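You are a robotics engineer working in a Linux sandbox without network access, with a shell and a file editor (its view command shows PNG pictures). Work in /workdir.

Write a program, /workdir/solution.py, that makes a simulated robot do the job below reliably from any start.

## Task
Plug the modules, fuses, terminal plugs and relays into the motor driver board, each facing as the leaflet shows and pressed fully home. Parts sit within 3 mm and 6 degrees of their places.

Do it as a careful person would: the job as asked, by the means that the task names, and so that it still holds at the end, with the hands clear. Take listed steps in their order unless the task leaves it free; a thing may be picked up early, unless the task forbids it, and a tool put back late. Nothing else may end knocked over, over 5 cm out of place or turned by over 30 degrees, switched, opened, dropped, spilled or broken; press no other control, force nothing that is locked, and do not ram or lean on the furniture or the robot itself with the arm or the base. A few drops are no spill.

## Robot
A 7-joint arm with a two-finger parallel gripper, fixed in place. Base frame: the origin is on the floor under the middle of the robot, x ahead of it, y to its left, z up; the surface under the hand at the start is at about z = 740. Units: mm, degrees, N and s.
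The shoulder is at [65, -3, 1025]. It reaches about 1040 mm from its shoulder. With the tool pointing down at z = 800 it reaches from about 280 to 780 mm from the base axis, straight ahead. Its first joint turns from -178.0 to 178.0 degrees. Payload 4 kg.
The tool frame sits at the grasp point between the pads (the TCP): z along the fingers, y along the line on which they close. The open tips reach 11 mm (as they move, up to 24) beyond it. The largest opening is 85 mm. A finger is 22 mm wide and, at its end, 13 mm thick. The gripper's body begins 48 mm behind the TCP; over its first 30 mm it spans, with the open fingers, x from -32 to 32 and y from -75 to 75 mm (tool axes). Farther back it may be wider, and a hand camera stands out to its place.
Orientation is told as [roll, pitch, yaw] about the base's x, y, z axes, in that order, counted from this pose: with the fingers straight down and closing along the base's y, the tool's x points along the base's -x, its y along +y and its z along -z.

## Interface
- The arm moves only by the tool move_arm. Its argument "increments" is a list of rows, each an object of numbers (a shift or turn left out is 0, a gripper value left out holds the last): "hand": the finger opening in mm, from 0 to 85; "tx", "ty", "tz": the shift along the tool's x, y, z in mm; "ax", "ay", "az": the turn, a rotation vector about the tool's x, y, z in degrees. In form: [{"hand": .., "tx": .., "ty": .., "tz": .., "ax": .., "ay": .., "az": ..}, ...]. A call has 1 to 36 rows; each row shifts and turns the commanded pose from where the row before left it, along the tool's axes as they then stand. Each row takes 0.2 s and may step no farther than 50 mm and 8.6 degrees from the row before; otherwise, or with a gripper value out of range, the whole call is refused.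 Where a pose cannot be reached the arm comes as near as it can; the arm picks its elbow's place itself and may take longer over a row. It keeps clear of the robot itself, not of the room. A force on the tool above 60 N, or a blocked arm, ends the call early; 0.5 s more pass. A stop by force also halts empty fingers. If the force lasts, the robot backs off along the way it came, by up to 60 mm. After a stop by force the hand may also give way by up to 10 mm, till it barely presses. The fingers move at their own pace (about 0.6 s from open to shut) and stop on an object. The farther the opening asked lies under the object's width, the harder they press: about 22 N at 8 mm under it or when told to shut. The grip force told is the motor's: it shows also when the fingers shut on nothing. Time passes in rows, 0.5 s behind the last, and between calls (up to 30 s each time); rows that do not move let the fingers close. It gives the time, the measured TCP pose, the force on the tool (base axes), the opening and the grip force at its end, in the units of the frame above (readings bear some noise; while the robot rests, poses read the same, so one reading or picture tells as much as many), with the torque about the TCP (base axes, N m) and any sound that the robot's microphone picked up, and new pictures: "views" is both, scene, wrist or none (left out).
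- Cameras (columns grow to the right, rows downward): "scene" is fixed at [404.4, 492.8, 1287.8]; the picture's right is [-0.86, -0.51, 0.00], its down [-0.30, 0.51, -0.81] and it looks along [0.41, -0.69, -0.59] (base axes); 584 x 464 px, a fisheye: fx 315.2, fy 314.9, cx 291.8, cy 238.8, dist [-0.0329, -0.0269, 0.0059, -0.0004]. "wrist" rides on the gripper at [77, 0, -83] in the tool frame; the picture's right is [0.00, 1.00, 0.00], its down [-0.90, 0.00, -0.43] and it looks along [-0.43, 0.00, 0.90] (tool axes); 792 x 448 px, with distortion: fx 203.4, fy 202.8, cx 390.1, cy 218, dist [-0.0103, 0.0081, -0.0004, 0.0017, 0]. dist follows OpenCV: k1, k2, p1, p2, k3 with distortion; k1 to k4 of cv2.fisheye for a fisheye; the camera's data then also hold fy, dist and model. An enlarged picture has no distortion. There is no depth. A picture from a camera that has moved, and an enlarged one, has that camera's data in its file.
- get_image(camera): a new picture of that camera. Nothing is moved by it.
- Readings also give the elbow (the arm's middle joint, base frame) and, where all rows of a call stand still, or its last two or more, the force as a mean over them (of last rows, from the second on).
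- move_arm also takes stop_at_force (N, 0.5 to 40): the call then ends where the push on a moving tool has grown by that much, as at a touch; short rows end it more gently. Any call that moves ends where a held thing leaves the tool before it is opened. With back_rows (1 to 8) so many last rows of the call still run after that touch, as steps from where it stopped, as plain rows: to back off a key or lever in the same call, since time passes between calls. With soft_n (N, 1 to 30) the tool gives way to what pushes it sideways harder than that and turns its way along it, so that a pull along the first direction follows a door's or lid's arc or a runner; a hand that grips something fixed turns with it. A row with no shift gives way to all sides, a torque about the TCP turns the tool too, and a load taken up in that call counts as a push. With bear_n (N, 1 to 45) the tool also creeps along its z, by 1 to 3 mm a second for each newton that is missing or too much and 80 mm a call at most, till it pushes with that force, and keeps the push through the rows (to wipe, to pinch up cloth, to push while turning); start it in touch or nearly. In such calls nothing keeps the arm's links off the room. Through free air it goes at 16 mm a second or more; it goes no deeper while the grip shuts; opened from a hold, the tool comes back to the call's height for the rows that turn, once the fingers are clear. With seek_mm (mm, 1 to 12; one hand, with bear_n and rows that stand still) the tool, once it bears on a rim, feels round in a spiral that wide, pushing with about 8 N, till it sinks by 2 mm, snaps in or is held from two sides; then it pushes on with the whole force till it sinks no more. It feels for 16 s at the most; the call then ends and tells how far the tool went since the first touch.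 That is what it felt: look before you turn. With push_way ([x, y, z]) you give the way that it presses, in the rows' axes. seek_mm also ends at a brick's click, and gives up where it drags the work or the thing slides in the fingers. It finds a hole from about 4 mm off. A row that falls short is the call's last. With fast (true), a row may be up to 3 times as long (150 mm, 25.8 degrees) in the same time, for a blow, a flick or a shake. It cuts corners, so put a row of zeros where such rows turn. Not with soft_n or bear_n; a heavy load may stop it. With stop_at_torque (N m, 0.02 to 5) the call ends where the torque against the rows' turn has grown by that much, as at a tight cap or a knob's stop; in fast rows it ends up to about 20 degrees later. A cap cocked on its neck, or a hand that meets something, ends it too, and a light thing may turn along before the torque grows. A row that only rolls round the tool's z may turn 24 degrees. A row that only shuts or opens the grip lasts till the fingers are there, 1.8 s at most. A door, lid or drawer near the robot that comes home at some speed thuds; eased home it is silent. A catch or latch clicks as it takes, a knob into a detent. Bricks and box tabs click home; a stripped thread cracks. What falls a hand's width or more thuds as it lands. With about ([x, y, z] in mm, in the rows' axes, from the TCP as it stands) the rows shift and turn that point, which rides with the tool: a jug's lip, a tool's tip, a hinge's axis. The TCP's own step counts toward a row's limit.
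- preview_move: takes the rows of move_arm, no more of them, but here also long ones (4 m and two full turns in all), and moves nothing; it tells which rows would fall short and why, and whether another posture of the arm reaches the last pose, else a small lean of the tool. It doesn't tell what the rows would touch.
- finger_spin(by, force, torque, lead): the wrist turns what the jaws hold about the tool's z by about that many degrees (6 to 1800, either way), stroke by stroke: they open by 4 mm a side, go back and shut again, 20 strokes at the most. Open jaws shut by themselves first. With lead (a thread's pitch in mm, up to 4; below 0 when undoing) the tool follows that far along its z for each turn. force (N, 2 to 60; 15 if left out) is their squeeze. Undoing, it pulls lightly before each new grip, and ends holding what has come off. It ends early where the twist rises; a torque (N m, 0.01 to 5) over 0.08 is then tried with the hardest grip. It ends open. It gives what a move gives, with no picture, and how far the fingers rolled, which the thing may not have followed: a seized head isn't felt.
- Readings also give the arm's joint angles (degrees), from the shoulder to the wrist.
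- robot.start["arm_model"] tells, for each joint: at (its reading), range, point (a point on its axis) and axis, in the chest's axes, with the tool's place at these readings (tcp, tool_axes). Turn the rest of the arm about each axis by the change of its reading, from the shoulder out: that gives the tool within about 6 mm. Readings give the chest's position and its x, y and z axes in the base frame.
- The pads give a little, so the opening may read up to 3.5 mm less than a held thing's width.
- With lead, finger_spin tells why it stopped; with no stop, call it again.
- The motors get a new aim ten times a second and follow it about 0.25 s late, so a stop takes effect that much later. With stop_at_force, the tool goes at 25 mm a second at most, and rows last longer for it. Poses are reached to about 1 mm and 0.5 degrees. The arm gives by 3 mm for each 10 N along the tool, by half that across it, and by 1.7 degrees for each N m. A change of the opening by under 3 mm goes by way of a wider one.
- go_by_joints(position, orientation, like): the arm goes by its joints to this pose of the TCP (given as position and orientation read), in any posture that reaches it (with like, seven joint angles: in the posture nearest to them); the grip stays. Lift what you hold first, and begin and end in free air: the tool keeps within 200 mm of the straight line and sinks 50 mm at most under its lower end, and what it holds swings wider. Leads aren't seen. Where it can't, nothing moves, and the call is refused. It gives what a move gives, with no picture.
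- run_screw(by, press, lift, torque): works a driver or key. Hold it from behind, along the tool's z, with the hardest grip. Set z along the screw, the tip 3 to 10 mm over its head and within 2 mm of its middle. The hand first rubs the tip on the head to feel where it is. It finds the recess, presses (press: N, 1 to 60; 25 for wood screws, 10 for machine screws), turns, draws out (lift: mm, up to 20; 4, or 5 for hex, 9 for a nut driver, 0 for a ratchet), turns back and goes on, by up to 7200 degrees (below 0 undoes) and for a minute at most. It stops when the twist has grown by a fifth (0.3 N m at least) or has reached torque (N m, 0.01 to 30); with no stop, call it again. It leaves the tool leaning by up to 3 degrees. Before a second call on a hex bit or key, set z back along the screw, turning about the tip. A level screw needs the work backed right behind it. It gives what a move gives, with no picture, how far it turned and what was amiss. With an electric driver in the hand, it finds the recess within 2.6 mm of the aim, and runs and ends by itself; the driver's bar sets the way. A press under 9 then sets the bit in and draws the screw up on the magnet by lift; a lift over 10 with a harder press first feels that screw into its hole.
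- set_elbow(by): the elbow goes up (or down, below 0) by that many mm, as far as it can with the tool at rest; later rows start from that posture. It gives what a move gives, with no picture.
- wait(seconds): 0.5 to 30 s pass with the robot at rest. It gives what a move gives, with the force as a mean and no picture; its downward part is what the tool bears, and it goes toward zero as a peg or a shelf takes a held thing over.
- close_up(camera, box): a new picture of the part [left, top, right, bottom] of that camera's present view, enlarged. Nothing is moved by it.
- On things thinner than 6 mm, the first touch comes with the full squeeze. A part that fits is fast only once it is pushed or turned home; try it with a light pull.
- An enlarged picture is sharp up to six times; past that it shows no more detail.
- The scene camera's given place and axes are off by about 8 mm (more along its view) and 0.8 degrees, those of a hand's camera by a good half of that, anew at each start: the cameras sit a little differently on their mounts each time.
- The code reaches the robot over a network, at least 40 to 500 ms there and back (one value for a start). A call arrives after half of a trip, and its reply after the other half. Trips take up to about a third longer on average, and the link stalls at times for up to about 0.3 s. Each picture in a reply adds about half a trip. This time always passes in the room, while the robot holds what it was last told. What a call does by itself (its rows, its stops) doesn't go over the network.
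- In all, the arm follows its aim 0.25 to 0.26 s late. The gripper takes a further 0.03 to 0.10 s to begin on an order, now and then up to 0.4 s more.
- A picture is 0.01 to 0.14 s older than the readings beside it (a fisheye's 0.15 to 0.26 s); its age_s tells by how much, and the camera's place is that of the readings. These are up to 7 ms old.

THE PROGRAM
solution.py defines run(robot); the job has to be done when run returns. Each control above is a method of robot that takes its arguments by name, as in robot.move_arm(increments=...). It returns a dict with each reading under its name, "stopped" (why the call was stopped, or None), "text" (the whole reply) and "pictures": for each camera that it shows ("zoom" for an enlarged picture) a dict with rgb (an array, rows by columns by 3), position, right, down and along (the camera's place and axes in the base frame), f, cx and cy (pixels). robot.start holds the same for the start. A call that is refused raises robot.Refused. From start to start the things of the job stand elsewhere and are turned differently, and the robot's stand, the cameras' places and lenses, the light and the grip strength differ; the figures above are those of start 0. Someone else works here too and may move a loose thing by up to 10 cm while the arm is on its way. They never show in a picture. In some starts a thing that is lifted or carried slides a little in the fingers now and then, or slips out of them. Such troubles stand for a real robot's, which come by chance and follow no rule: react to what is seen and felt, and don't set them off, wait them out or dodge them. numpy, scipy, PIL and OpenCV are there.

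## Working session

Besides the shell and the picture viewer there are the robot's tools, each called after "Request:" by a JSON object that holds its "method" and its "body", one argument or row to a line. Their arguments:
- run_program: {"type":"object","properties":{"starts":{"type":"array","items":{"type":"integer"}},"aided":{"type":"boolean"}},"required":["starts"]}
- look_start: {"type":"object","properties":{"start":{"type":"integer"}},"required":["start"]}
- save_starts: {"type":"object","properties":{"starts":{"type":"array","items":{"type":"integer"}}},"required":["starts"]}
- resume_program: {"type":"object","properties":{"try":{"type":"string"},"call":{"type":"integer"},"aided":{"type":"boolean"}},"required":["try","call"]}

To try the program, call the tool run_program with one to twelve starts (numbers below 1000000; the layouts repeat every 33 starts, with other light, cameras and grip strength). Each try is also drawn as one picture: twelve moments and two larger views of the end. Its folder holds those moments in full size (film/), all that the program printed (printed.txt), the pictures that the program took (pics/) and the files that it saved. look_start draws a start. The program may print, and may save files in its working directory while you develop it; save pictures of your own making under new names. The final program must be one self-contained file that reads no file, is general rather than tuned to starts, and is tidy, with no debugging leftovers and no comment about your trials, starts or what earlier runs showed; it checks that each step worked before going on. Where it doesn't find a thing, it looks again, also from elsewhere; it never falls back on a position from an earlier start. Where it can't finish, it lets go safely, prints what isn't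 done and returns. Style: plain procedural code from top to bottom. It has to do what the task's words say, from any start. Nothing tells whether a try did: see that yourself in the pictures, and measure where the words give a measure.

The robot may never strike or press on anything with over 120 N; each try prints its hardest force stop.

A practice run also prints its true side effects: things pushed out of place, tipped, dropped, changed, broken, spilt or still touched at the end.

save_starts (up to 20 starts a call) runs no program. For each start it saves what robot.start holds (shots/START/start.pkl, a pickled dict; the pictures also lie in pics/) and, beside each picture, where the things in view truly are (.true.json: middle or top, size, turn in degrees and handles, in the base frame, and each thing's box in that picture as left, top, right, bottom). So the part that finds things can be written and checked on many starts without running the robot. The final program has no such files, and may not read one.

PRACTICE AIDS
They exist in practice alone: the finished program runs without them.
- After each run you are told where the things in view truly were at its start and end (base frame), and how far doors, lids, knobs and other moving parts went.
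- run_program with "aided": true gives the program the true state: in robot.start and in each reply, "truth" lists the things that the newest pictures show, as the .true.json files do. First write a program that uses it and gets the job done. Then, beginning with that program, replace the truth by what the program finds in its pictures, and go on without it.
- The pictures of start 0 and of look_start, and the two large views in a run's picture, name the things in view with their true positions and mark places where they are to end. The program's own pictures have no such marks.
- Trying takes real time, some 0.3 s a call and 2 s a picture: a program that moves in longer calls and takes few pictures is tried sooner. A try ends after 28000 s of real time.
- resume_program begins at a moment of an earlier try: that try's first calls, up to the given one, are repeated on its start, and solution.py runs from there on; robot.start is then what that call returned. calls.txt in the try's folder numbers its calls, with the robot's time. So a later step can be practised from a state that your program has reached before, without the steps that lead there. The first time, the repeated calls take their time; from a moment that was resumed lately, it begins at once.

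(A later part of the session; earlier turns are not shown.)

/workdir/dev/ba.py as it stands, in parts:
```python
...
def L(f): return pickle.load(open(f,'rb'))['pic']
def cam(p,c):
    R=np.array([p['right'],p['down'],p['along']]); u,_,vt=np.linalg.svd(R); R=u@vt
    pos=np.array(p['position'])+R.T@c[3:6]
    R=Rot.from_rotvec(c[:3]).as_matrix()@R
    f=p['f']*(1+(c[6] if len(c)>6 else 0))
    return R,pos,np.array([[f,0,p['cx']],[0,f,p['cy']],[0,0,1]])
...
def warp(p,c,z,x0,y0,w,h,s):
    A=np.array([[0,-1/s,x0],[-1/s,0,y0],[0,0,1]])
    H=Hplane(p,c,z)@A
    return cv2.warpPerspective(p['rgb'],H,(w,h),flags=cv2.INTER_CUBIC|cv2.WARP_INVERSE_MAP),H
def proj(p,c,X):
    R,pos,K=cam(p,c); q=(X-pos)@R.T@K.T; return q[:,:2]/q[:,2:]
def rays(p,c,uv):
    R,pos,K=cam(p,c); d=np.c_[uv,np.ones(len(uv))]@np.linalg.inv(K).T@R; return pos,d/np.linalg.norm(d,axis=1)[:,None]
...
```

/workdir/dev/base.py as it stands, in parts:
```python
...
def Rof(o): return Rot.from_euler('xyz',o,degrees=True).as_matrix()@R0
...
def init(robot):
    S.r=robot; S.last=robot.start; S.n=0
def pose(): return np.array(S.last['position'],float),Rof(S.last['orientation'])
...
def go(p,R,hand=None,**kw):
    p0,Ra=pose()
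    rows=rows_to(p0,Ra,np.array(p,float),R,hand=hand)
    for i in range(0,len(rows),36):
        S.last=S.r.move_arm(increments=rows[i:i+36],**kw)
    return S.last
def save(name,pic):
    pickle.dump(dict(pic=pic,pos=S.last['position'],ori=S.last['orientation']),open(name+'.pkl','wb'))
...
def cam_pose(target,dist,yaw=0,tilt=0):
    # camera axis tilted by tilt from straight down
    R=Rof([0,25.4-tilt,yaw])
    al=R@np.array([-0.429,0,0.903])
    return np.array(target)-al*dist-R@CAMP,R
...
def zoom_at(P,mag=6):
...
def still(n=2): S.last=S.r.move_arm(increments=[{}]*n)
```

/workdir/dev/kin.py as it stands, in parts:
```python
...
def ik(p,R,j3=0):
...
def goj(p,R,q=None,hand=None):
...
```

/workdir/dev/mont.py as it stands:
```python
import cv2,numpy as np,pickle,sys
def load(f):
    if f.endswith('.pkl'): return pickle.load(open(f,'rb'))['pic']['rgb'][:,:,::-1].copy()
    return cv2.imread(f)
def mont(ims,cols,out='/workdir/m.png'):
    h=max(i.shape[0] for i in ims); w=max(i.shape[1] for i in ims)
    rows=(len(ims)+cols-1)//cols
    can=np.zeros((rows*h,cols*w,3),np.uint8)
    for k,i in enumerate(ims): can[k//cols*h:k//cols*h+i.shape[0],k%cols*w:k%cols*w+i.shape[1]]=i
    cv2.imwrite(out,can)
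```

```bash
cd /workdir
cat > dev/fit.py <<'EOF'
import sys; sys.path.insert(0,'/workdir/dev')
import numpy as np, cv2, pickle
from scipy.spatial.transform import Rotation as Rot
from scipy.optimize import least_squares
from ba import L,cam,proj
from mont import mont
def cast(B,o,d):
    inv=1/np.where(abs(d)<1e-9,1e-9,d)
    t0=(B[None,:,0]-o)*inv[:,None]; t1=(B[None,:,1]-o)*inv[:,None]
    tn=np.minimum(t0,t1); near=tn.max(2); near[near>np.maximum(t0,t1).min(2)]=np.inf
    i=near.argmin(1); r=np.arange(len(d)); t=near[r,i]
    return t,np.where(np.isfinite(t),i,-1),tn[r,i].argmax(1)
def bx(cx,cy,sx,sy,z0,z1): return [[cx-sx/2,cy-sy/2,z0],[cx+sx/2,cy+sy/2,z1]]
def esamples(B,use,step=1.5):
    out=[]
    for i,b in enumerate(B):
        if not use[i]: continue
        s=b[1]-b[0]
        for a in range(3):
            if s[a]<1.5: continue
            n=max(1,int(s[a]/step))
            for u in (0,1):
                for v in (0,1):
                    for k in range(n):
                        f=np.zeros(3); f[a]=(k+.5)/n*(1-1/s[a])+.5/s[a]; f[(a+1)%3]=u; f[(a+2)%3]=v; out.append((i,a,*f))
    out=np.array(out); return out[:,0].astype(int),out[:,1].astype(int),out[:,2:]
def pts(B,bi,fr): return B[bi,0]+fr*(B[bi,1]-B[bi,0])
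def profile(img,uv,n,r,tang=(-1.5,0,1.5)):
    s=np.arange(-r,r+1); t=np.c_[-n[:,1],n[:,0]]; acc=0
    for k in tang:
        m=(uv[:,None]+k*t[:,None]+s[None,:,None]*n[:,None]).astype(np.float32)
        acc=acc+cv2.remap(img,m[...,0],m[...,1],cv2.INTER_LINEAR,borderMode=cv2.BORDER_REPLICATE)
    return acc/len(tang)
def peak(g,w):
    ism=(g[:,1:-1]>=g[:,:-2])&(g[:,1:-1]>=g[:,2:])
    sc=ism*w[:,1:-1]; k=sc.argmax(1)+1; r=np.arange(len(g))
    a,b,c=g[r,k-1],g[r,k],g[r,k+1]
    return k+.5*(a-c)/np.minimum(a-2*b+c,-1e-6)-(g.shape[1]-1)/2,sc.max(1)
def measure(p,c,Rm,tm,B,cls,rad,bi,ax,fr,r):
    R,pos,K=cam(p,c); X=pts(B,bi,fr); o=Rm.T@(pos-tm)
    uv=proj(p,c,X@Rm.T+tm); t=proj(p,c,(X+.1*np.eye(3)[ax])@Rm.T+tm)-uv; ln=np.linalg.norm(t,axis=1); t/=ln[:,None]; n=np.c_[t[:,1],-t[:,0]]
    d=X-o; tt,_,_=cast(B,o,d); ok=(1-np.minimum(tt,1))*np.linalg.norm(d,axis=1)<.15
    Ki=np.linalg.inv(K).T@R@Rm
    s=[cast(B,o,np.c_[uv+k*n,np.ones(len(uv))]@Ki) for k in (-1.2,1.2)]
    ca,cb=[np.where(x[1]<0,-1,cls[x[1]]) for x in s]
    sil=(s[0][1]==bi)!=(s[1][1]==bi)
    ok&=((ca!=cb)|((s[0][2]!=s[1][2])&(rad[bi]<.3)))&(ln>.2*.1*K[0,0]/np.linalg.norm(d,axis=1))
    ok&=(uv>r+2).all(1)&(uv<np.array([792,447])-r-2).all(1)
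    i=np.where(ok)[0]
    if len(i)==0: return None
    if 'img' not in p: p['img']=cv2.GaussianBlur(p['rgb'].astype(np.float32),(0,0),.6)
    pr=profile(p['img'],uv[i],n[i],r+1); g=np.linalg.norm(pr[:,2:]-pr[:,:-2],axis=2); lg=np.linalg.norm(np.log(pr[:,2:]+15)-np.log(pr[:,:-2]+15),axis=2)
    off,st=peak(g,np.minimum(lg,.5)*np.exp(-.5*(np.arange(-r,r+1)/(r*.6))**2))
    # rounding
    dd=d[i]/np.linalg.norm(d[i],axis=1)[:,None]; m=np.cross(dd,np.eye(3)[ax[i]]); m/=np.linalg.norm(m,axis=1)[:,None]
    inset=rad[bi[i]]*(abs(m).sum(1)-1)*K[0,0]/np.linalg.norm(d[i],axis=1)*sil[i]*np.where(s[0][1][i]==bi[i],1,-1)
    k=st>.06; i=i[k]
    return i,uv[i]+(off[k]+inset[k])[:,None]*n[i],n[i]
def draw(p,c,Rm,tm,B,up=2,meas=None,box=None):
    bi,ax,fr=esamples(B,[1]*len(B),.3); X=pts(B,bi,fr); R,pos,K=cam(p,c); o=Rm.T@(pos-tm); d=X-o
    ok=np.concatenate([(1-np.minimum(cast(B,o,q)[0],1))*np.linalg.norm(q,axis=1)<.15 for q in np.array_split(d,len(d)//2000+1)])
    uv=proj(p,c,X[ok]@Rm.T+tm); im=cv2.resize((255*(p['rgb'][:,:,::-1]/255.)**.7).astype(np.uint8),None,fx=up,fy=up,interpolation=cv2.INTER_CUBIC)
    q=((uv+.5)*up-.5).round().astype(int); k=(q>=0).all(1)&(q<im.shape[1::-1]).all(1); im[q[k,1],q[k,0]]=(255,255,0)
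    if box:
        m=(q.min(0)+q.max(0))//2; im=cv2.getRectSubPix(im,box,(float(m[0]),float(m[1])))
    return im
EOF
cat > dev/fitboard.py <<'EOF'
from fit import *
x,_=pickle.load(open('dev/cal3.pkl','rb')); c=x[:7].copy(); c[6]=0
P=[L(f'runs/004_start3/b{i:02d}.pkl') for i in range(25)]
SOCK=[('rel',-105,56),('rel',-55,56),('rel',-5,56),('dis',55,56),('fus',115,56),('drv',-105,-4),('drv',-55,-4),('drv',-5,-4),('pro',55,-4),('fus',115,-4),('wid',-105,-58),('wid',-55,-58),('wid',-5,-58),('nar',55,-58),('fus',115,-58)]
D=dict(rel=dict(ox=28,oy=34,sx=24,sy=30,h=11,y1=-8,l1=16,y2=8,l2=10.5,w=1.8),dis=dict(ox=24,oy=24.3,sx=20,sy=20.3,h=8.5,y1=-7.62,l1=14.5,w=1.6),
 fus=dict(ox=26,oy=12,sx=22,sy=8,h=10,x1=4.6,l1=6,w=1.8),drv=dict(ox=28.3,oy=21.7,sx=24.3,sy=17.7,h=8.5,y1=-6.35,l1=19.5,w=1.6),pro=dict(ox=46.6,oy=24.3,sx=42.6,sy=20.3,h=8.5,y1=-7.62,l1=37.3,w=1.6),
 wid=dict(ox=28.3,oy=15.4,sx=24.3,sy=11.4,h=10,l1=20.3,w=7.4),nar=dict(ox=18.2,oy=15.4,sx=14.2,sy=11.4,h=10,l1=10.2,w=7.4))
keys=[(k,n) for k in D for n in D[k]]
def model(v):
    d={k:{} for k in D}
    for (k,n),a in zip(keys,v): d[k][n]=a
    B=[];C=[];lines=[]
    for k,x,y in SOCK:
        s=d[k]; B.append(bx(x,y,s['sx'],s['sy'],0,s['h'])); C.append(0)
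        if k=='fus': sl=[(-s['x1'],0,s['l1']),(s['x1'],0,s['l1'])]
        elif k in('wid','nar'): sl=[(0,0,s['l1'])]
        else: sl=[(0,s['y1'],s['l1']),(0,s.get('y2',-s['y1']),s.get('l2',s['l1']))]
        for a,b,l in sl: B.append(bx(x+a,y+b,l,s['w'],s['h'],s['h']+.01)); C.append(1)
        lines.append(bx(x,y,s['ox'],s['oy'],0,0))
    return np.array(B),np.array(C),np.array(lines)
v=np.array([D[k][n] for k,n in keys],float)
def bp(b): return Rot.from_euler('z',b[3]-90,degrees=True).as_matrix(),b[:3]
b=np.array([565,-25.2,753.16,0])
B,C,Ln=model(v); bi,ax,fr=esamples(B,[1]*len(B),2.5); k=fr[:,2]>0; bi,ax,fr=bi[k],ax[k],fr[k]
li,lax,lfr=esamples(Ln,[1]*15,3); k=lfr[:,2]==0; li,lax,lfr=li[k],lax[k],lfr[k]
def ridge(p,c,Rm,tm,B,Ln,r):
    X=pts(Ln,li,lfr); R,pos,K=cam(p,c); o=Rm.T@(pos-tm); uv=proj(p,c,X@Rm.T+tm); t=proj(p,c,(X+.1*np.eye(3)[lax])@Rm.T+tm)-uv; t/=np.linalg.norm(t,axis=1)[:,None]; n=np.c_[t[:,1],-t[:,0]]
    ok=(cast(B+[[-.6,-.6,0],[.6,.6,0]],o,X-o)[0]>1)&(uv>r+4).all(1)&(uv<np.array([792,447])-r-4).all(1); i=np.where(ok)[0]
    pr=profile(cv2.GaussianBlur(p['rgb'][:,:,0].astype(np.float32),(0,0),.8),uv[i],n[i],r+3)
    g=pr[:,3:-3]-(pr[:,6:]+pr[:,:-6])/2; off,st=peak(pr[:,3:-3],g); k=st>12; i=i[k]
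    return i,uv[i]+off[k,None]*n[i],n[i]
dl=np.zeros((25,3))
def cc(c,j,dl): q=c.copy(); q[3:6]+=dl[j]; return q
for it,r in enumerate((6,5,4,3,3)):
    B,C,Ln=model(v); Rm,tm=bp(b)
    M=[ridge(p,cc(c,j,dl),Rm,tm,B,Ln,r) for j,p in enumerate(P)]
    E=[measure(p,cc(c,j,dl),Rm,tm,B,C,np.zeros(len(B)),bi,ax,fr,r+1) for j,p in enumerate(P)]
    def res(x):
        c=x[:7];Rm,tm=bp(x[7:11]); dl=x[11:86].reshape(25,3); B,C,Ln=model(x[86:]); out=[]
        XL=pts(Ln,li,lfr)@Rm.T+tm; XB=pts(B,bi,fr)@Rm.T+tm
        for j,p in enumerate(P):
            out.append(((proj(p,cc(c,j,dl),np.r_[XL[M[j][0]],XB[E[j][0]]])-np.r_[M[j][1],E[j][1]])*np.r_[M[j][2],E[j][2]]).sum(1))
        return np.r_[np.concatenate(out),dl.ravel()*2]
    x=np.r_[c,b,dl.ravel(),v]
    for _ in range(2):
        r0=res(x); J=np.array([(res(x+1e-4*e)-r0)/1e-4 for e in np.eye(len(x))]).T; w=1/(1+(r0/(r/6))**2)
        x=x-np.linalg.solve(J.T@(J*w[:,None])+1e-3*np.eye(len(x)),J.T@(w*r0))
    c=x[:7];b=x[7:11];dl=x[11:86].reshape(25,3);v=x[86:]
    print(np.median(abs(r0)),len(r0))
np.set_printoptions(precision=3,suppress=True,linewidth=200)
print(np.degrees(c[:3]),c[3:],b); print(dl.T.round(2))
for k in D: print(k,{n:round(float(a),2) for (kk,n),a in zip(keys,v) if kk==k})
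pickle.dump((c,b),open('dev/cal3b.pkl','wb'))
EOF
export OMP_NUM_THREADS=1; time python3 dev/fitboard.py
```

```text
0.22976476483894062 12792
0.12913438213062817 12738
0.12123281549395624 12718
0.11738178212244046 12710
0.11607205643782255 12713
[ 0.042 -0.109 -0.119] [-1.048 -3.5    6.125 -0.   ] [565.083 -24.896 753.128  -0.087]
[[ 0.19 -0.1   0.14 -0.09  0.11  0.41 -0.29 -0.13  0.02 -0.19 -0.07 -0.06 -0.2   0.05  0.01 -0.46 -0.23 -0.04  0.17  0.25  0.23  0.38 -0.1  -0.    0.27]
 [-0.27 -0.07 -0.17  0.28 -0.1   0.11 -0.04 -0.01  0.12 -0.1  -0.11  0.04  0.07  0.01 -0.03  0.01 -0.18  0.03  0.15  0.18 -0.05 -0.18  0.15  0.08  0.07]
 [ 0.05  0.11 -0.04  0.11 -0.14  0.   -0.13  0.17  0.06 -0.07  0.04 -0.03 -0.14  0.11  0.13 -0.07  0.12  0.21 -0.2  -0.05 -0.    0.16 -0.07 -0.36 -0.46]]
rel {'ox': 27.67, 'oy': 33.9, 'sx': 24.08, 'sy': 30.03, 'h': 11.94, 'y1': -7.98, 'l1': 15.85, 'y2': 8.01, 'l2': 10.25, 'w': 1.86}
dis {'ox': 23.7, 'oy': 24.13, 'sx': 19.98, 'sy': 20.55, 'h': 8.5, 'y1': -7.62, 'l1': 14.39, 'w': 1.69}
fus {'ox': 25.56, 'oy': 11.73, 'sx': 22.0, 'sy': 7.97, 'h': 11.05, 'x1': 4.66, 'l1': 6.09, 'w': 1.71}
drv {'ox': 28.16, 'oy': 21.8, 'sx': 24.52, 'sy': 18.01, 'h': 8.47, 'y1': -6.35, 'l1': 19.45, 'w': 1.69}
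pro {'ox': 46.14, 'oy': 24.14, 'sx': 42.55, 'sy': 20.52, 'h': 8.51, 'y1': -7.62, 'l1': 37.24, 'w': 1.69}
wid {'ox': 28.12, 'oy': 15.31, 'sx': 24.55, 'sy': 11.55, 'h': 11.03, 'l1': 20.38, 'w': 7.46}
nar {'ox': 18.1, 'oy': 15.28, 'sx': 14.53, 'sy': 11.5, 'h': 11.07, 'l1': 10.24, 'w': 7.47}
real	0m19.465s
user	0m15.508s
sys	0m3.443s
```

```bash
cd /workdir
cat > dev/fitparts.py <<'EOF'
from fit import *
import json
c,b=pickle.load(open('dev/cal3b.pkl','rb'))
T=json.load(open('shots/3/pics/000_scene.true.json'))['things']
def pins(n,y,z0,z1): return [(bx((i-(n-1)/2)*2.54,s*y,.64,.64,z0,z1),'gold',0,0) for s in(-1,1) for i in range(n)]
def relay(d): return [(bx(0,0,d['sx'],d['sy'],d['zb'],d['h']),'orange',d['r'],1),(bx(0,0,d['bx'],d['by'],0,d['zb']),'black',0,1),(bx(0,d['ly'],d['lx'],d['lw'],d['h'],d['h']+.02),'white',0,1)]+[(bx(x,y,d['bw'],.8,-d['p'],0),'steel',0,1) for x,y in((-d['b3'],-8),(0,-8),(d['b3'],-8),(-d['b2'],8),(d['b2'],8))]
def driver(d): return [(bx(0,0,d['sx'],d['sy'],d['z0'],d['z1']),'purple',0,1),(bx(d['hx'],0,d['hl'],d['hw'],d['z1'],d['h']),'purple',0,1),(bx(d['px'],0,3.4,3.4,d['z1'],d['z1']+1.5),'white',0,0)]+[(bx(0,s*6.35,d['hdl'],d['hdw'],0,d['z0']),'black',0,1) for s in(-1,1)]+pins(8,6.35,-6,5)
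def proc(d): return [(bx(0,0,d['sx'],d['sy'],d['z0'],d['z1']),'white',0,1),(bx(d['ux'],0,d['ul'],d['uw'],d['z1'],d['h']),'steel',.4,1),(bx(d['kx'],0,d['kl'],d['kw'],d['z1'],d['kh']),'black',.3,1),(bx(d['rx'],0,d['rl'],d['rw'],d['z1'],d['rh']),'red',.3,1),(bx(2,0,5,5,d['z1'],d['z1']+1),'black',0,0)]+[(bx(0,s*7.62,d['hdl'],d['hdw'],0,d['z0']),'black',0,1) for s in(-1,1)]+pins(15,7.62,-6,5)
def disp(d): return [(bx(0,0,d['sx'],d['sy'],d['z0'],d['h']),'black',0,1)]+[(bx(0,s*7.62,15.24,2.5,0,d['z0']),'black',0,0) for s in(-1,1)]+pins(6,7.62,-6,0)
def plug(n):
    def f(d): return [(bx(0,d['y'],d['sx'],d['sy'],0,d['h']),'green',d['r'],1),(bx(0,0,d['kx'],d['ky'],-d['p'],0),'green',.2,1)]+[(bx((i-(n-1)/2)*5.08,d['y']-d['sy']/2,d['ww'],d['wt'],d['w0'],d['w1']),'black',0,1) for i in range(n)]+[(bx((i-(n-1)/2)*5.08,0,2.4,2.4,d['h'],d['h']+.3),'steel',0,0) for i in range(n)]
    return f
def fuse(d): return [(bx(0,0,d['sx'],d['sy'],0,d['z1']),'red',d['r'],1),(bx(0,0,d['cx'],d['cy'],d['z1'],d['h']),'red',d['r'],1)]+[(bx(s*4.65,0,d['bw'],.7,-d['p'],0),'steel',0,1) for s in(-1,1)]
MOD=dict(relay=(relay,dict(sx=21.6,sy=27.6,zb=3,h=35,r=.9,bx=22,by=28,ly=9,lx=18.5,lw=6.5,bw=4,p=7,b3=5.4,b2=2.7),[0,1,2]),
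 driver=(driver,dict(sx=20.3,sy=15.5,z0=2.5,z1=4.1,hx=2.5,hl=12,hw=9,h=16,px=-6.5,hdl=20.3,hdw=2.5),[3,4,5]),
 proc=(proc,dict(sx=45,sy=18,z0=2.5,z1=4.1,ux=19,ul=9,uw=7.6,h=8,kx=-17,kl=4.5,kw=7.5,kh=6.5,rx=-8,rl=3.4,rw=5.5,rh=6,hdl=38.1,hdw=2.5),[10]),
 disp=(disp,dict(sx=50.3,sy=19,z0=3,h=11.5),[9]),
 wide=(plug(4),dict(y=-2,sx=20.3,sy=14,h=12,r=.7,kx=19.3,ky=6.4,p=8,ww=3.2,wt=.2,w0=2.5,w1=7),[6,7,8]),
 narrow=(plug(2),dict(y=-2,sx=10.2,sy=14,h=12,r=.7,kx=9.2,ky=6.4,p=8,ww=3.2,wt=.2,w0=2.5,w1=7),[11]),
 fuse=(fuse,dict(sx=18.2,sy=4,z1=10.3,r=.4,cx=19.1,cy=5.1,h=12.3,bw=5.2,p=6.5),[12,13,14]))
ims=[]
for name in sys.argv[1:] or MOD:
    fn,D,ids=MOD[name]; keys=[k for k in D if k not in('r','wt')]; v=np.array([D[k] for k in keys],float); v0=v.copy()
    def mk(v): return np.array([m[0] for m in fn({**D,**dict(zip(keys,v))})],float)
    m=fn(D); cls=np.array([hash(x[1])%1000 for x in m]); rad=np.array([x[2] for x in m],float); B=mk(v)
    bi,ax,fr=esamples(B,[x[3] for x in m],.8); mid=(B[:,0].min(0)+B[:,1].max(0))/2
    poses=[];views=[]
    for n,i in enumerate(ids):
        P=[L(f'runs/003_start3/p{i:02d}_{j}.pkl') for j in range(3)]
        if i==5: P=P[:2]
        t=T[i]; best=[]
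        cand=[Rot.from_euler('z',t['yaw'],degrees=True)] if t['tilt']==0 else [Rot.from_euler('ZXZ',[t['yaw']+a,t['tilt'],s],degrees=True) for a in (0,90,180,270) for s in ((0,180) if name=='relay' else (0,))]
        if i==13: cand=[Rot.from_euler('ZXY',[t['yaw']+a,t['tilt'],s],degrees=True) for a in (0,180) for s in (0,)]; cand=[r*Rot.from_euler('z',s,degrees=True) for r in cand for s in (-20,20)]
        for R in cand:
            x=np.r_[R.as_rotvec(),t['centre']-R.apply(mid)]
            for r in (10,8,6,4,3):
                Rm=Rot.from_rotvec(x[:3]).as_matrix(); E=[measure(p,c,Rm,x[3:],B,cls,rad,bi,ax,fr,r) for p in P]; X=pts(B,bi,fr)
                f=lambda x:np.concatenate([((proj(p,c,Rot.from_rotvec(x[:3]).apply(X[e[0]])+x[3:])-e[1])*e[2]).sum(1) for p,e in zip(P,E)])
                s=least_squares(f,x,loss='cauchy',f_scale=r/3,max_nfev=8); x=s.x
            best.append(((abs(s.fun)<1.5).sum(),x))
        poses.append(max(best,key=lambda a:a[0])[1]); views+=[(n,p) for p in P]
    poses=np.array(poses); dl=np.zeros((len(views),3)); np_=poses.size
    def cc(j,dl): q=c.copy(); q[3:6]+=dl[j]; return q
    for r in (8,6,5,4,3,3):
        B=mk(v); E=[measure(p,cc(j,dl),Rot.from_rotvec(poses[n,:3]).as_matrix(),poses[n,3:],B,cls,rad,bi,ax,fr,r) for j,(n,p) in enumerate(views)]
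        def res(x):
            po=x[:np_].reshape(-1,6); dl=x[np_:-len(v)].reshape(-1,3); X=pts(mk(x[-len(v):]),bi,fr)
            return np.r_[np.concatenate([((proj(p,cc(j,dl),Rot.from_rotvec(po[n,:3]).apply(X[e[0]])+po[n,3:])-e[1])*e[2]).sum(1) for j,((n,p),e) in enumerate(zip(views,E))]),dl.ravel()*3,(x[-len(v):]-v0)*.5]
        x=np.r_[poses.ravel(),dl.ravel(),v]
        for _ in range(3):
            r0=res(x); J=np.array([(res(x+1e-5*e)-r0)/1e-5 for e in np.eye(len(x))]).T; w=1/(1+(r0/(r/5))**2); w[-len(v)-dl.size:]=1
            x=x-np.linalg.solve(J.T@(J*w[:,None])+1e-3*np.eye(len(x)),J.T@(w*r0))
        poses=x[:np_].reshape(-1,6); dl=x[np_:-len(v)].reshape(-1,3); v=x[-len(v):]
    print(name,np.median(abs(r0)).round(2),{k:round(float(a),2) for k,a in zip(keys,v)},poses[:,5].round(2))
    for j,(n,p) in list(enumerate(views))[:: (1 if len(views)<4 else 3 if name!='fuse' else 2)][:4] if name in('proc','disp','narrow') else [list(enumerate(views))[k] for k in {'relay':(0,5),'driver':(1,3,7),'wide':(1,5,7),'fuse':(0,1,5,8)}[name]]:
        ims.append(draw(p,cc(j,dl),Rot.from_rotvec(poses[n,:3]).as_matrix(),poses[n,3:],mk(v),up=1.2 if name in('relay','disp','proc') else 1.8,box=(400,380)))
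mont(ims[:12]+ims[14:15]+ims[-4:-1],4)
EOF
export OMP_NUM_THREADS=1; time python3 dev/fitparts.py
```

```text
relay 0.23 {'sx': 21.33, 'sy': 27.73, 'zb': 3.56, 'h': 34.82, 'bx': 21.17, 'by': 27.67, 'ly': 9.02, 'lx': 18.12, 'lw': 6.83, 'bw': 3.89, 'p': 7.12, 'b3': 5.6, 'b2': 2.79} [746.32 757.9  746.63]
driver 0.2 {'sx': 20.32, 'sy': 15.35, 'z0': 2.33, 'z1': 3.96, 'hx': 2.51, 'hl': 11.49, 'hw': 9.5, 'h': 16.34, 'px': -6.5, 'hdl': 20.29, 'hdw': 2.37} [749.51 745.68 745.81]
proc 0.12 {'sx': 44.94, 'sy': 17.94, 'z0': 2.38, 'z1': 3.71, 'ux': 19.04, 'ul': 8.91, 'uw': 7.7, 'h': 7.68, 'kx': -17.48, 'kl': 5.67, 'kw': 7.19, 'kh': 6.34, 'rx': -7.97, 'rl': 3.26, 'rw': 5.72, 'rh': 5.85, 'hdl': 37.87, 'hdw': 2.65} [745.62]
disp 0.12 {'sx': 49.8, 'sy': 18.79, 'z0': 2.95, 'h': 11.55} [745.36]
wide 0.22 {'y': -2.08, 'sx': 20.17, 'sy': 13.88, 'h': 11.94, 'kx': 19.54, 'ky': 6.66, 'p': 7.84, 'ww': 3.2, 'w0': 2.94, 'w1': 8.04} [751.71 747.36 747.28]
narrow 0.15 {'y': -2.11, 'sx': 10.05, 'sy': 13.89, 'h': 11.88, 'kx': 9.36, 'ky': 6.61, 'p': 7.65, 'ww': 3.14, 'w0': 2.96, 'w1': 7.94} [751.47]
fuse 0.41 {'sx': 18.36, 'sy': 3.82, 'z1': 10.21, 'cx': 18.92, 'cy': 5.13, 'h': 12.3, 'bw': 5.04, 'p': 6.43} [741.79 743.91 741.66]
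real	0m23.152s
user	0m18.703s
sys	0m3.903s
```

View /workdir/m.png

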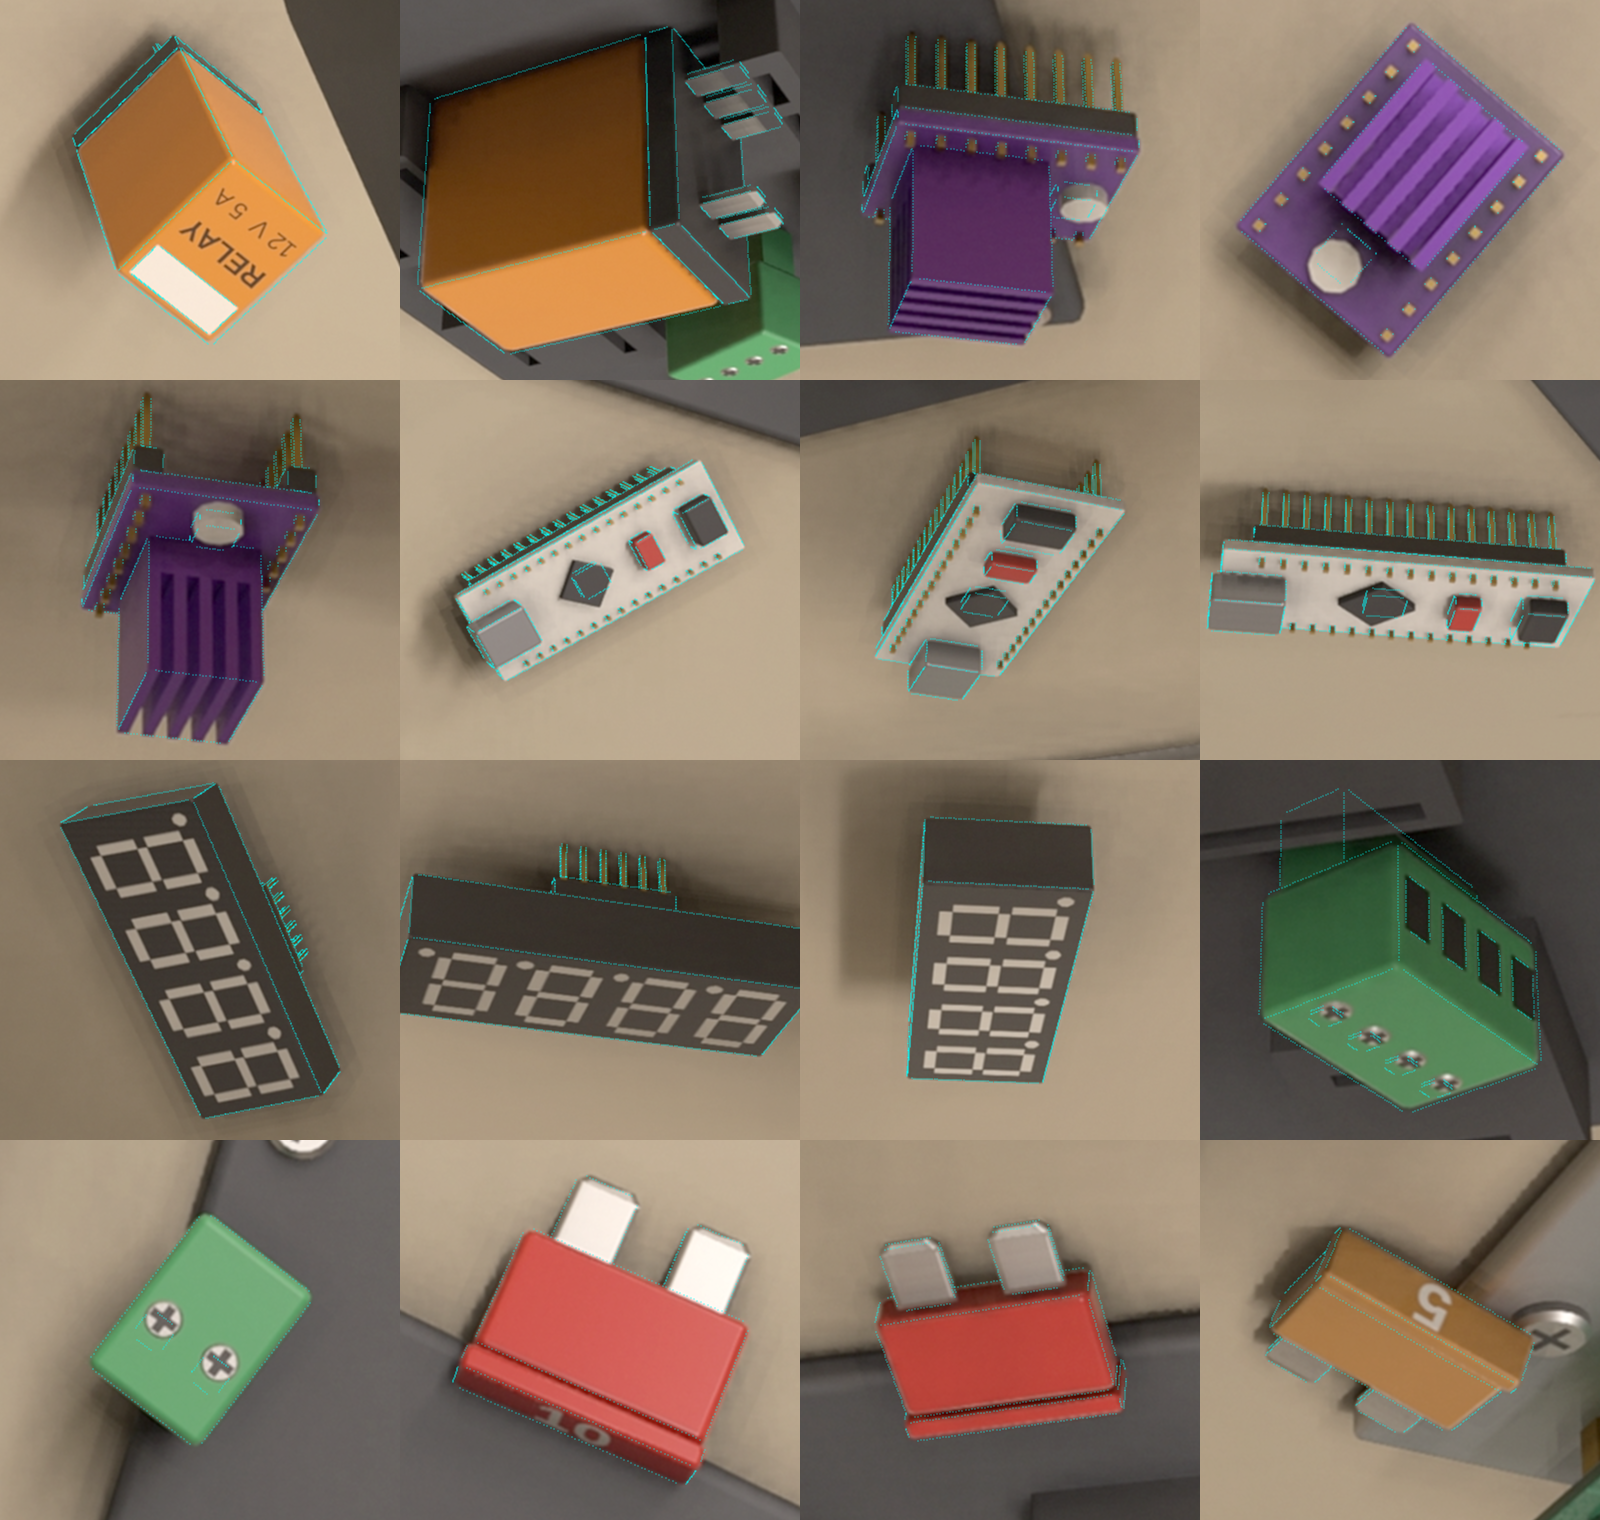

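```bash
cd /workdir
cat > dev/geo2.py <<'EOF'
from fit import *
from ba import warp
import json
c,b=pickle.load(open('dev/cal3b.pkl','rb'))
p=L('runs/003_start3/p09_0.pkl')
w,H=warp(p,c,745.36+11.55,729+30,-336+30,720,720,12)
w=cv2.warpAffine(w,cv2.getRotationMatrix2D((360,360),169-90,1),(720,720))[220:500]
g=w[:,:,1]; n,lab,st,ce=cv2.connectedComponentsWithStats((g>85).astype(np.uint8))
print([(((c_-360+[0,220])/12*[1,-1]).round(1).tolist(),(s[2:4]/12).round(1).tolist()) for s,c_ in zip(st,ce) if s[4]<20000])
cv2.imwrite('m2.png',w[:,:,::-1]*2)
EOF
python3 dev/geo2.py
cat dev/base.py dev/kin.py > solution.py; cat >> solution.py <<'EOF'
def run(robot):
    init(robot); k=0
    p,R=pose(); go([p[0],p[1],1080],R)
    for x,y in ((565,245),(565,-290),(565,-25)):
      for yaw,ti in ((180,0),(130,35),(230,35)):
        p,R=cam_pose([x,y,745],300,yaw,ti)
        if ik(p,R) is None: continue
        goj(p,R); still()
        save('t%02d'%k,zoom_at([x,y,745],3)); k+=1
    p,R=cam_pose([790,-110,810],250,-40,50); goj(p,R); still(); save('leaf',zoom_at([785,-112,800],6))
EOF
```

```text
[([-17.2, 3.3], [6.6, 8.0]), ([-6.7, 6.4], [5.2, 1.5]), ([6.3, 3.1], [6.7, 8.0]), ([16.8, 6.2], [5.1, 1.5]), ([-21.8, 3.2], [1.4, 5.1]), ([-10.1, 3.1], [1.4, 5.2]), ([-3.4, 3.0], [1.4, 5.2]), ([1.8, 3.0], [1.6, 5.2]), ([13.4, 2.9], [1.4, 5.2]), ([20.1, 2.9], [1.5, 5.1]), ([-6.8, -0.2], [5.2, 1.3]), ([16.7, -0.4], [5.1, 1.3]), ([-21.8, -3.4], [1.5, 4.9]), ([-16.8, -5.0], [6.7, 6.5]), ([-10.1, -3.5], [1.5, 5.0]), ([-3.5, -3.5], [1.5, 5.1]), ([1.7, -3.6], [1.5, 5.0]), ([6.7, -5.2], [6.7, 6.5]), ([13.4, -3.7], [1.5, 5.0]), ([20.0, -3.8], [1.5, 5.0]), ([-12.9, -6.7], [1.9, 1.8]), ([-1.2, -6.8], [1.8, 1.9]), ([-6.8, -6.8], [5.2, 1.5]), ([10.6, -6.9], [2.0, 1.8]), ([16.7, -7.0], [5.2, 1.5]), ([22.3, -7.0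], [1.8, 1.8])]
```

Request:
{"method": "run_program", "body": {
  "starts": [3]
}}

```text
start 3: the program ran to its end; ended at 42 s after 28 calls; force stops 0; side effects: none; picture: runs/009_start3/film.png
truly, at the start (base frame, mm): plug-in relay middle [725.0, 377.0, 761.0], turned -113.0 degrees; plug-in relay middle [590.0, 247.0, 758.0], turned 90.0 degrees; plug-in relay middle [349.0, -297.0, 761.0], turned -78.0 degrees; stepper driver middle [603.0, 339.0, 755.0], turned -114.0 degrees; stepper driver middle [381.0, -64.0, 751.0], turned 130.0 degrees; stepper driver middle [411.0, -285.0, 751.0], turned -88.0 degrees; wide terminal plug middle [591.0, 294.0, 754.0], turned -158.0 degrees; wide terminal plug middle [677.0, -68.0, 750.0], turned -139.0 degrees; wide terminal plug middle [683.0, 13.0, 750.0], turned 14.0 degrees; display module middle [729.0, -336.0, 749.0], turned -169.0 degrees; processor module middle [680.0, 221.0, 747.0], turned -40.0 degrees; narrow terminal plug middle [504.0, 153.0, 754.0], turned -111.0 degrees; red blade fuse middle [473.0, 236.0, 744.0], turned 92.0 degrees; brown blade fuse middle [644.0, -185.0, 745.0], turned -93.0 degrees; grey blade fuse middle [684.0, 152.0, 742.0], turned -120.0 degrees; leaflet middle [840.0, 22.0, 873.0], turned -93.0 degrees
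truly, at the end (base frame, mm): plug-in relay middle [725.0, 377.0, 761.0], turned -113.0 degrees; plug-in relay middle [590.0, 247.0, 758.0], turned 90.0 degrees; plug-in relay middle [349.0, -297.0, 761.0], turned -78.0 degrees; stepper driver middle [381.0, -64.0, 751.0], turned 130.0 degrees; stepper driver middle [411.0, -285.0, 751.0], turned -88.0 degrees; wide terminal plug middle [591.0, 294.0, 754.0], turned -158.0 degrees; wide terminal plug middle [677.0, -68.0, 750.0], turned -139.0 degrees; wide terminal plug middle [683.0, 13.0, 750.0], turned 14.0 degrees; display module middle [729.0, -336.0, 749.0], turned -169.0 degrees; processor module middle [680.0, 221.0, 747.0], turned -40.0 degrees; narrow terminal plug middle [504.0, 153.0, 754.0], turned -111.0 degrees; brown blade fuse middle [644.0, -185.0, 745.0], turned -93.0 degrees; leaflet middle [840.0, 22.0, 873.0], turned -93.0 degrees
```

```bash
cd /workdir; cat > dev/geo3.py <<'EOF'
from fit import *
from ba import warp
c,b=pickle.load(open('dev/cal3b.pkl','rb'))
ims=[]
for k,y in ((0,245),(3,-290)):
  for z in (743.55,753.5):
    p=L(f'runs/009_start3/t{k:02d}.pkl'); y0=b[1]+round((y+110-b[1])/10)*10
    w,H=warp(p,c,z,b[0]+90,y0,770,630,3.5); w=(255*(w/255.)**.55).astype(np.uint8)[:,:,::-1].copy()
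    for i in range(0,770,70): cv2.line(w,(i,0),(i,12),(0,0,255)); cv2.putText(w,'%d'%round(-(y0-b[1])+i/3.5),(i+2,24),0,.4,(0,0,255))
    for i in range(35,630,70): cv2.line(w,(0,i),(12,i),(0,0,255)); cv2.putText(w,'%d'%round(90-i/3.5),(14,i+4),0,.4,(0,0,255))
    ims.append(w)
ims+= [cv2.imread('m2.png'),L('runs/009_start3/leaf.pkl')['rgb'][::-1,::-1,::-1][:,:770]]
ims=[ims[1],ims[3],ims[4],ims[5]]
mont(ims,2)
EOF
python3 dev/geo3.py
```

```text
(no output)
```

View /workdir/m.png

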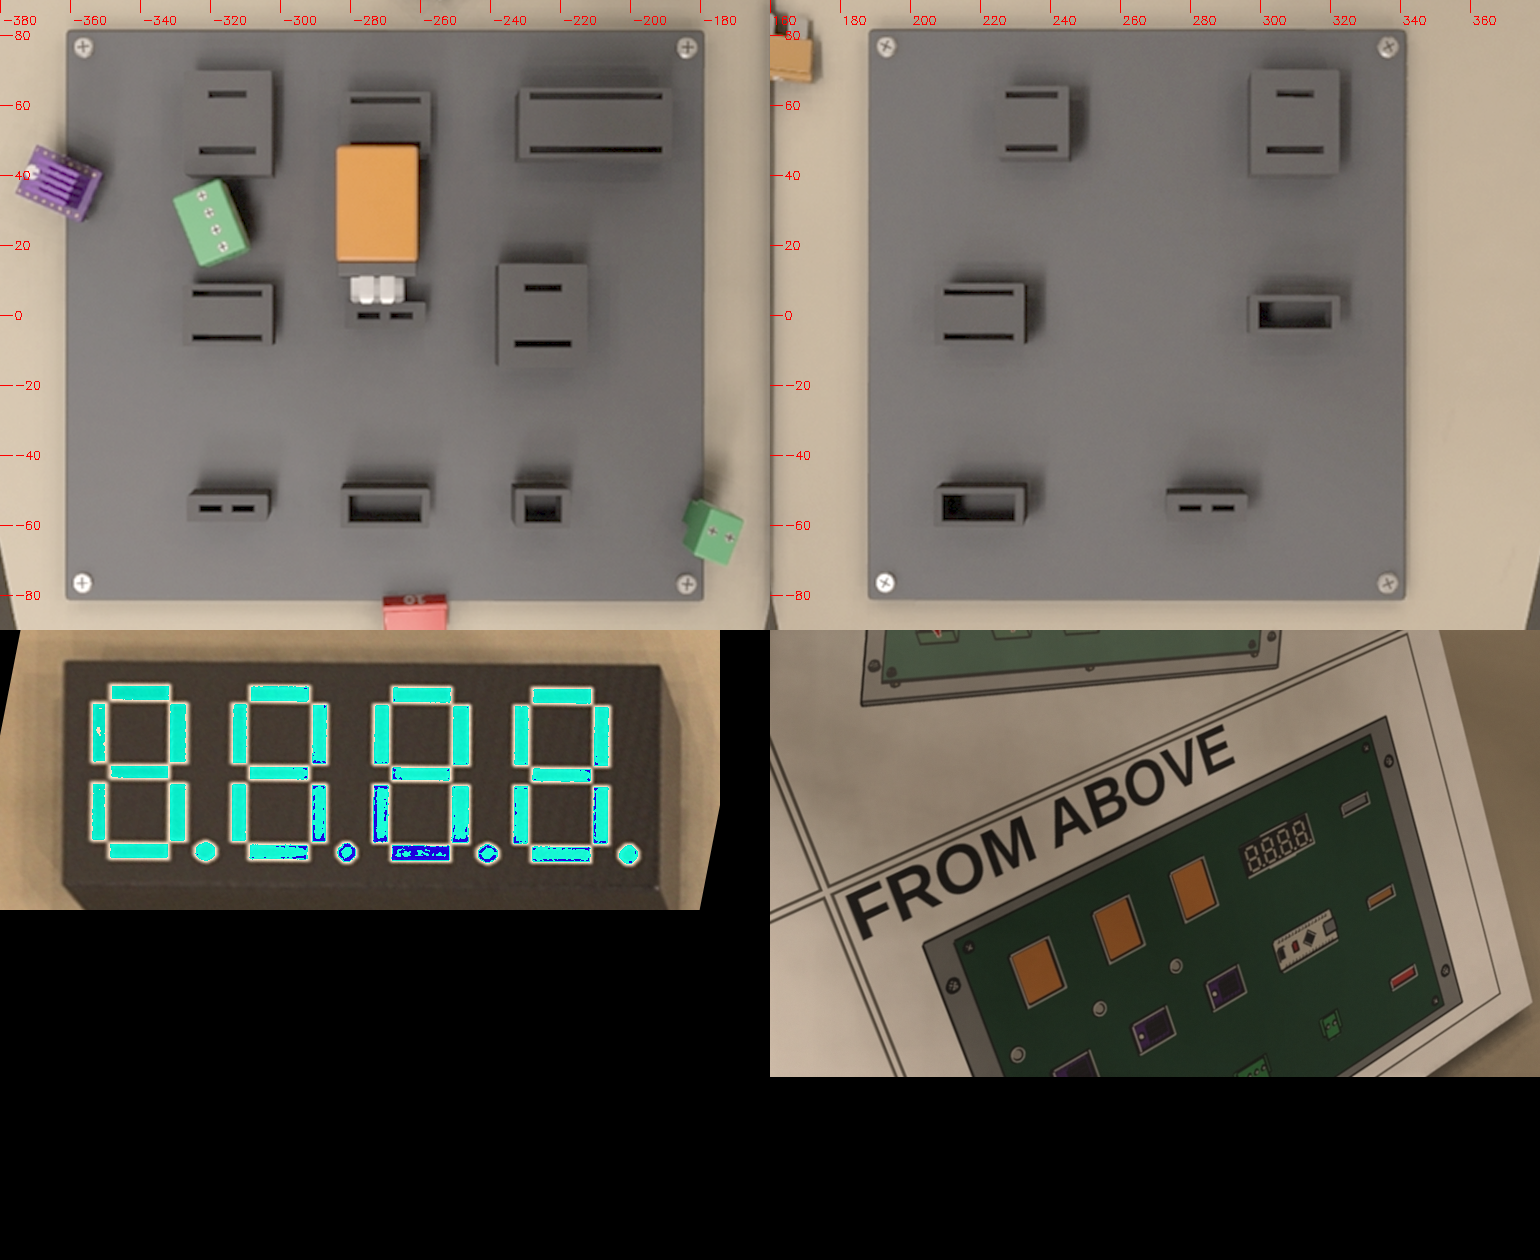

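```bash
cd /workdir; cat > dev/fittray.py <<'EOF'
from fit import *
import glob
c,b=pickle.load(open('dev/cal3b.pkl','rb'))
P=[L(f) for f in sorted(glob.glob('runs/009_start3/t*.pkl'))]+[L(f'runs/004_start3/b{i:02d}.pkl') for i in (0,2,8,9,11,15,17,19,21,22,24)]
S=dict(rel=(24,30),dis=(20,20.5),fus=(22,8),drv=(24.5,18),pro=(42.5,20.5),wid=(24.5,11.5),nar=(14.5,11.5))
H=[('rel',-315,55),('drv',-270,55),('pro',-210,55),('drv',-315,0),('fus',-270,0),('rel',-225,0),('fus',-315,-55),('wid',-270,-55),('nar',-225,-55),('dis',235,55),('rel',310,55),('drv',220,0),('wid',310,0),('wid',220,-55),('fus',285,-55)]
D=dict(rel=12,dis=8.5,fus=11,drv=8.5,pro=8.5,wid=11,nar=11,lx=-270,lw=188,ly=168,rx=265,rw=158.6,tz=-9.6,px=310,py=196,pz=-9.6,bw=280,bh=180,dx=0,dy=0,ds=0,ch=9,cx=-130.5,cy=22,cw=5)
keys=list(D); v=np.array([D[k] for k in keys],float)
def mk(v):
    d=dict(zip(keys,v))
    return np.array([bx(d['lx'],0,d['lw'],d['ly'],-13.6,d['tz']),bx(d['rx'],0,d['rw'],d['ly'],-13.6,d['tz']),bx(0,0,d['px'],d['py'],-13.6,d['pz']),bx(0,0,d['bw'],d['bh'],-1.6,0)]+[bx(x+d['dx'],y+d['dy'],S[k][0]+d['ds'],S[k][1]+d['ds'],-9.6,-9.6+d[k]) for k,x,y in H])
B=mk(v); bi,ax,fr=esamples(B,[1]*len(B),3); k=fr[:,2]>0; bi,ax,fr=bi[k],ax[k],fr[k]
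Rm,tm=Rot.from_euler('z',b[3]-90,degrees=True).as_matrix(),b[:3]
for r in (10,7,5,4,3):
    E=[measure(p,c,Rm,tm,mk(v),np.arange(len(B)),np.zeros(len(B)),bi,ax,fr,r) for p in P]
    f=lambda v:np.concatenate([((proj(p,c,pts(mk(v),bi,fr)[e[0]]@Rm.T+tm)-e[1])*e[2]).sum(1) for p,e in zip(P,E)])
    s=least_squares(f,v,loss='cauchy',f_scale=r/4,max_nfev=10); v=s.x
print(np.median(abs(s.fun)),{k:round(float(a),2) for k,a in zip(keys,v)})
from ba import rays
def tri(pp):
    A=0;bb=0
    for i,uv in pp:
        o,d=rays(L(f'runs/004_start3/b{i:02d}.pkl'),c,np.array([uv],float)); M=np.eye(3)-d.T@d; A=A+M; bb=bb+M@o
    return Rm.T@(np.linalg.solve(A,bb)-tm)
print(tri([(5,(629,275)),(8,(352,111))]))
EOF
python3 dev/fittray.py; python3 -c "
import pickle
for s in (4,7,9,12):
    for k in range(1,7):
        t=[x for x in pickle.load(open(f'/workdir/runs/005_start{s}/truth{k}.pkl','rb')) or [] if x['name']=='leaflet']
        if t: print(s,t); break
"
```

```text
0.48726328080126596 {'rel': 10.03, 'dis': 7.68, 'fus': 10.82, 'drv': 9.94, 'pro': 9.77, 'wid': 9.8, 'nar': 9.83, 'lx': -270.11, 'lw': 189.52, 'ly': 170.16, 'rx': 265.06, 'rw': 159.4, 'tz': -10.25, 'px': 309.02, 'py': 191.38, 'pz': -10.06, 'bw': 279.89, 'bh': 179.88, 'dx': 0.17, 'dy': -0.39, 'ds': -0.45, 'ch': 9.0, 'cx': -130.5, 'cy': 22.0, 'cw': 5.0}
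[-129.99731112   21.81652947    6.09468087]
4 [{'name': 'leaflet', 'centre': [845.0, 208.0, 873.0], 'size': [420.0, 193.0, 265.0], 'yaw': -97.0, 'tilt': 0, 'foot_top_z': [740.0, 1005.0]}]
7 [{'name': 'leaflet', 'centre': [847.0, -42.0, 873.0], 'size': [420.0, 193.0, 265.0], 'yaw': -86.0, 'tilt': 0, 'foot_top_z': [740.0, 1005.0]}]
9 [{'name': 'leaflet', 'centre': [862.0, 160.0, 873.0], 'size': [420.0, 193.0, 265.0], 'yaw': -80.0, 'tilt': 0, 'foot_top_z': [740.0, 1005.0]}]
12 [{'name': 'leaflet', 'centre': [842.0, 27.0, 873.0], 'size': [420.0, 193.0, 265.0], 'yaw': -92.0, 'tilt': 0, 'foot_top_z': [740.0, 1005.0]}]
```

```bash
cd /workdir
cat > dev/geo4.py <<'EOF'
from fit import *
from base import Rof
ims=[]
for k in (0,1,2,3):
    d=pickle.load(open(f'runs/007_start3/g{k}.pkl','rb')); p=d['pic']; R=Rof(d['ori']); t=np.array(d['pos'])
    Rc,pos,K=cam(p,np.zeros(6)); a=R[:,0] if k<2 else R[:,1]; s=2.5
    H=K@Rc@np.c_[a/s,R[:,2]/s,t-pos-120*a-190*R[:,2]]
    w=cv2.warpPerspective(p['rgb'],H,(600,580),flags=cv2.INTER_CUBIC|cv2.WARP_INVERSE_MAP); w=(255*(w/255.)**.5).astype(np.uint8)[:,:,::-1].copy()
    for i in range(0,600,50): cv2.line(w,(i,0),(i,580),(0,0,255)); cv2.putText(w,'%d'%round(i/s-120),(i+2,12),0,.4,(0,0,0))
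    for i in range(25,580,50): cv2.line(w,(0,i),(600,i),(0,0,255)); cv2.putText(w,'%d'%round(i/s-190),(2,i-2),0,.4,(0,0,0))
    ims.append(w)
mont([ims[0],ims[2],ims[3]],3)
EOF
python3 dev/geo4.py
```

```text
(no output)
```

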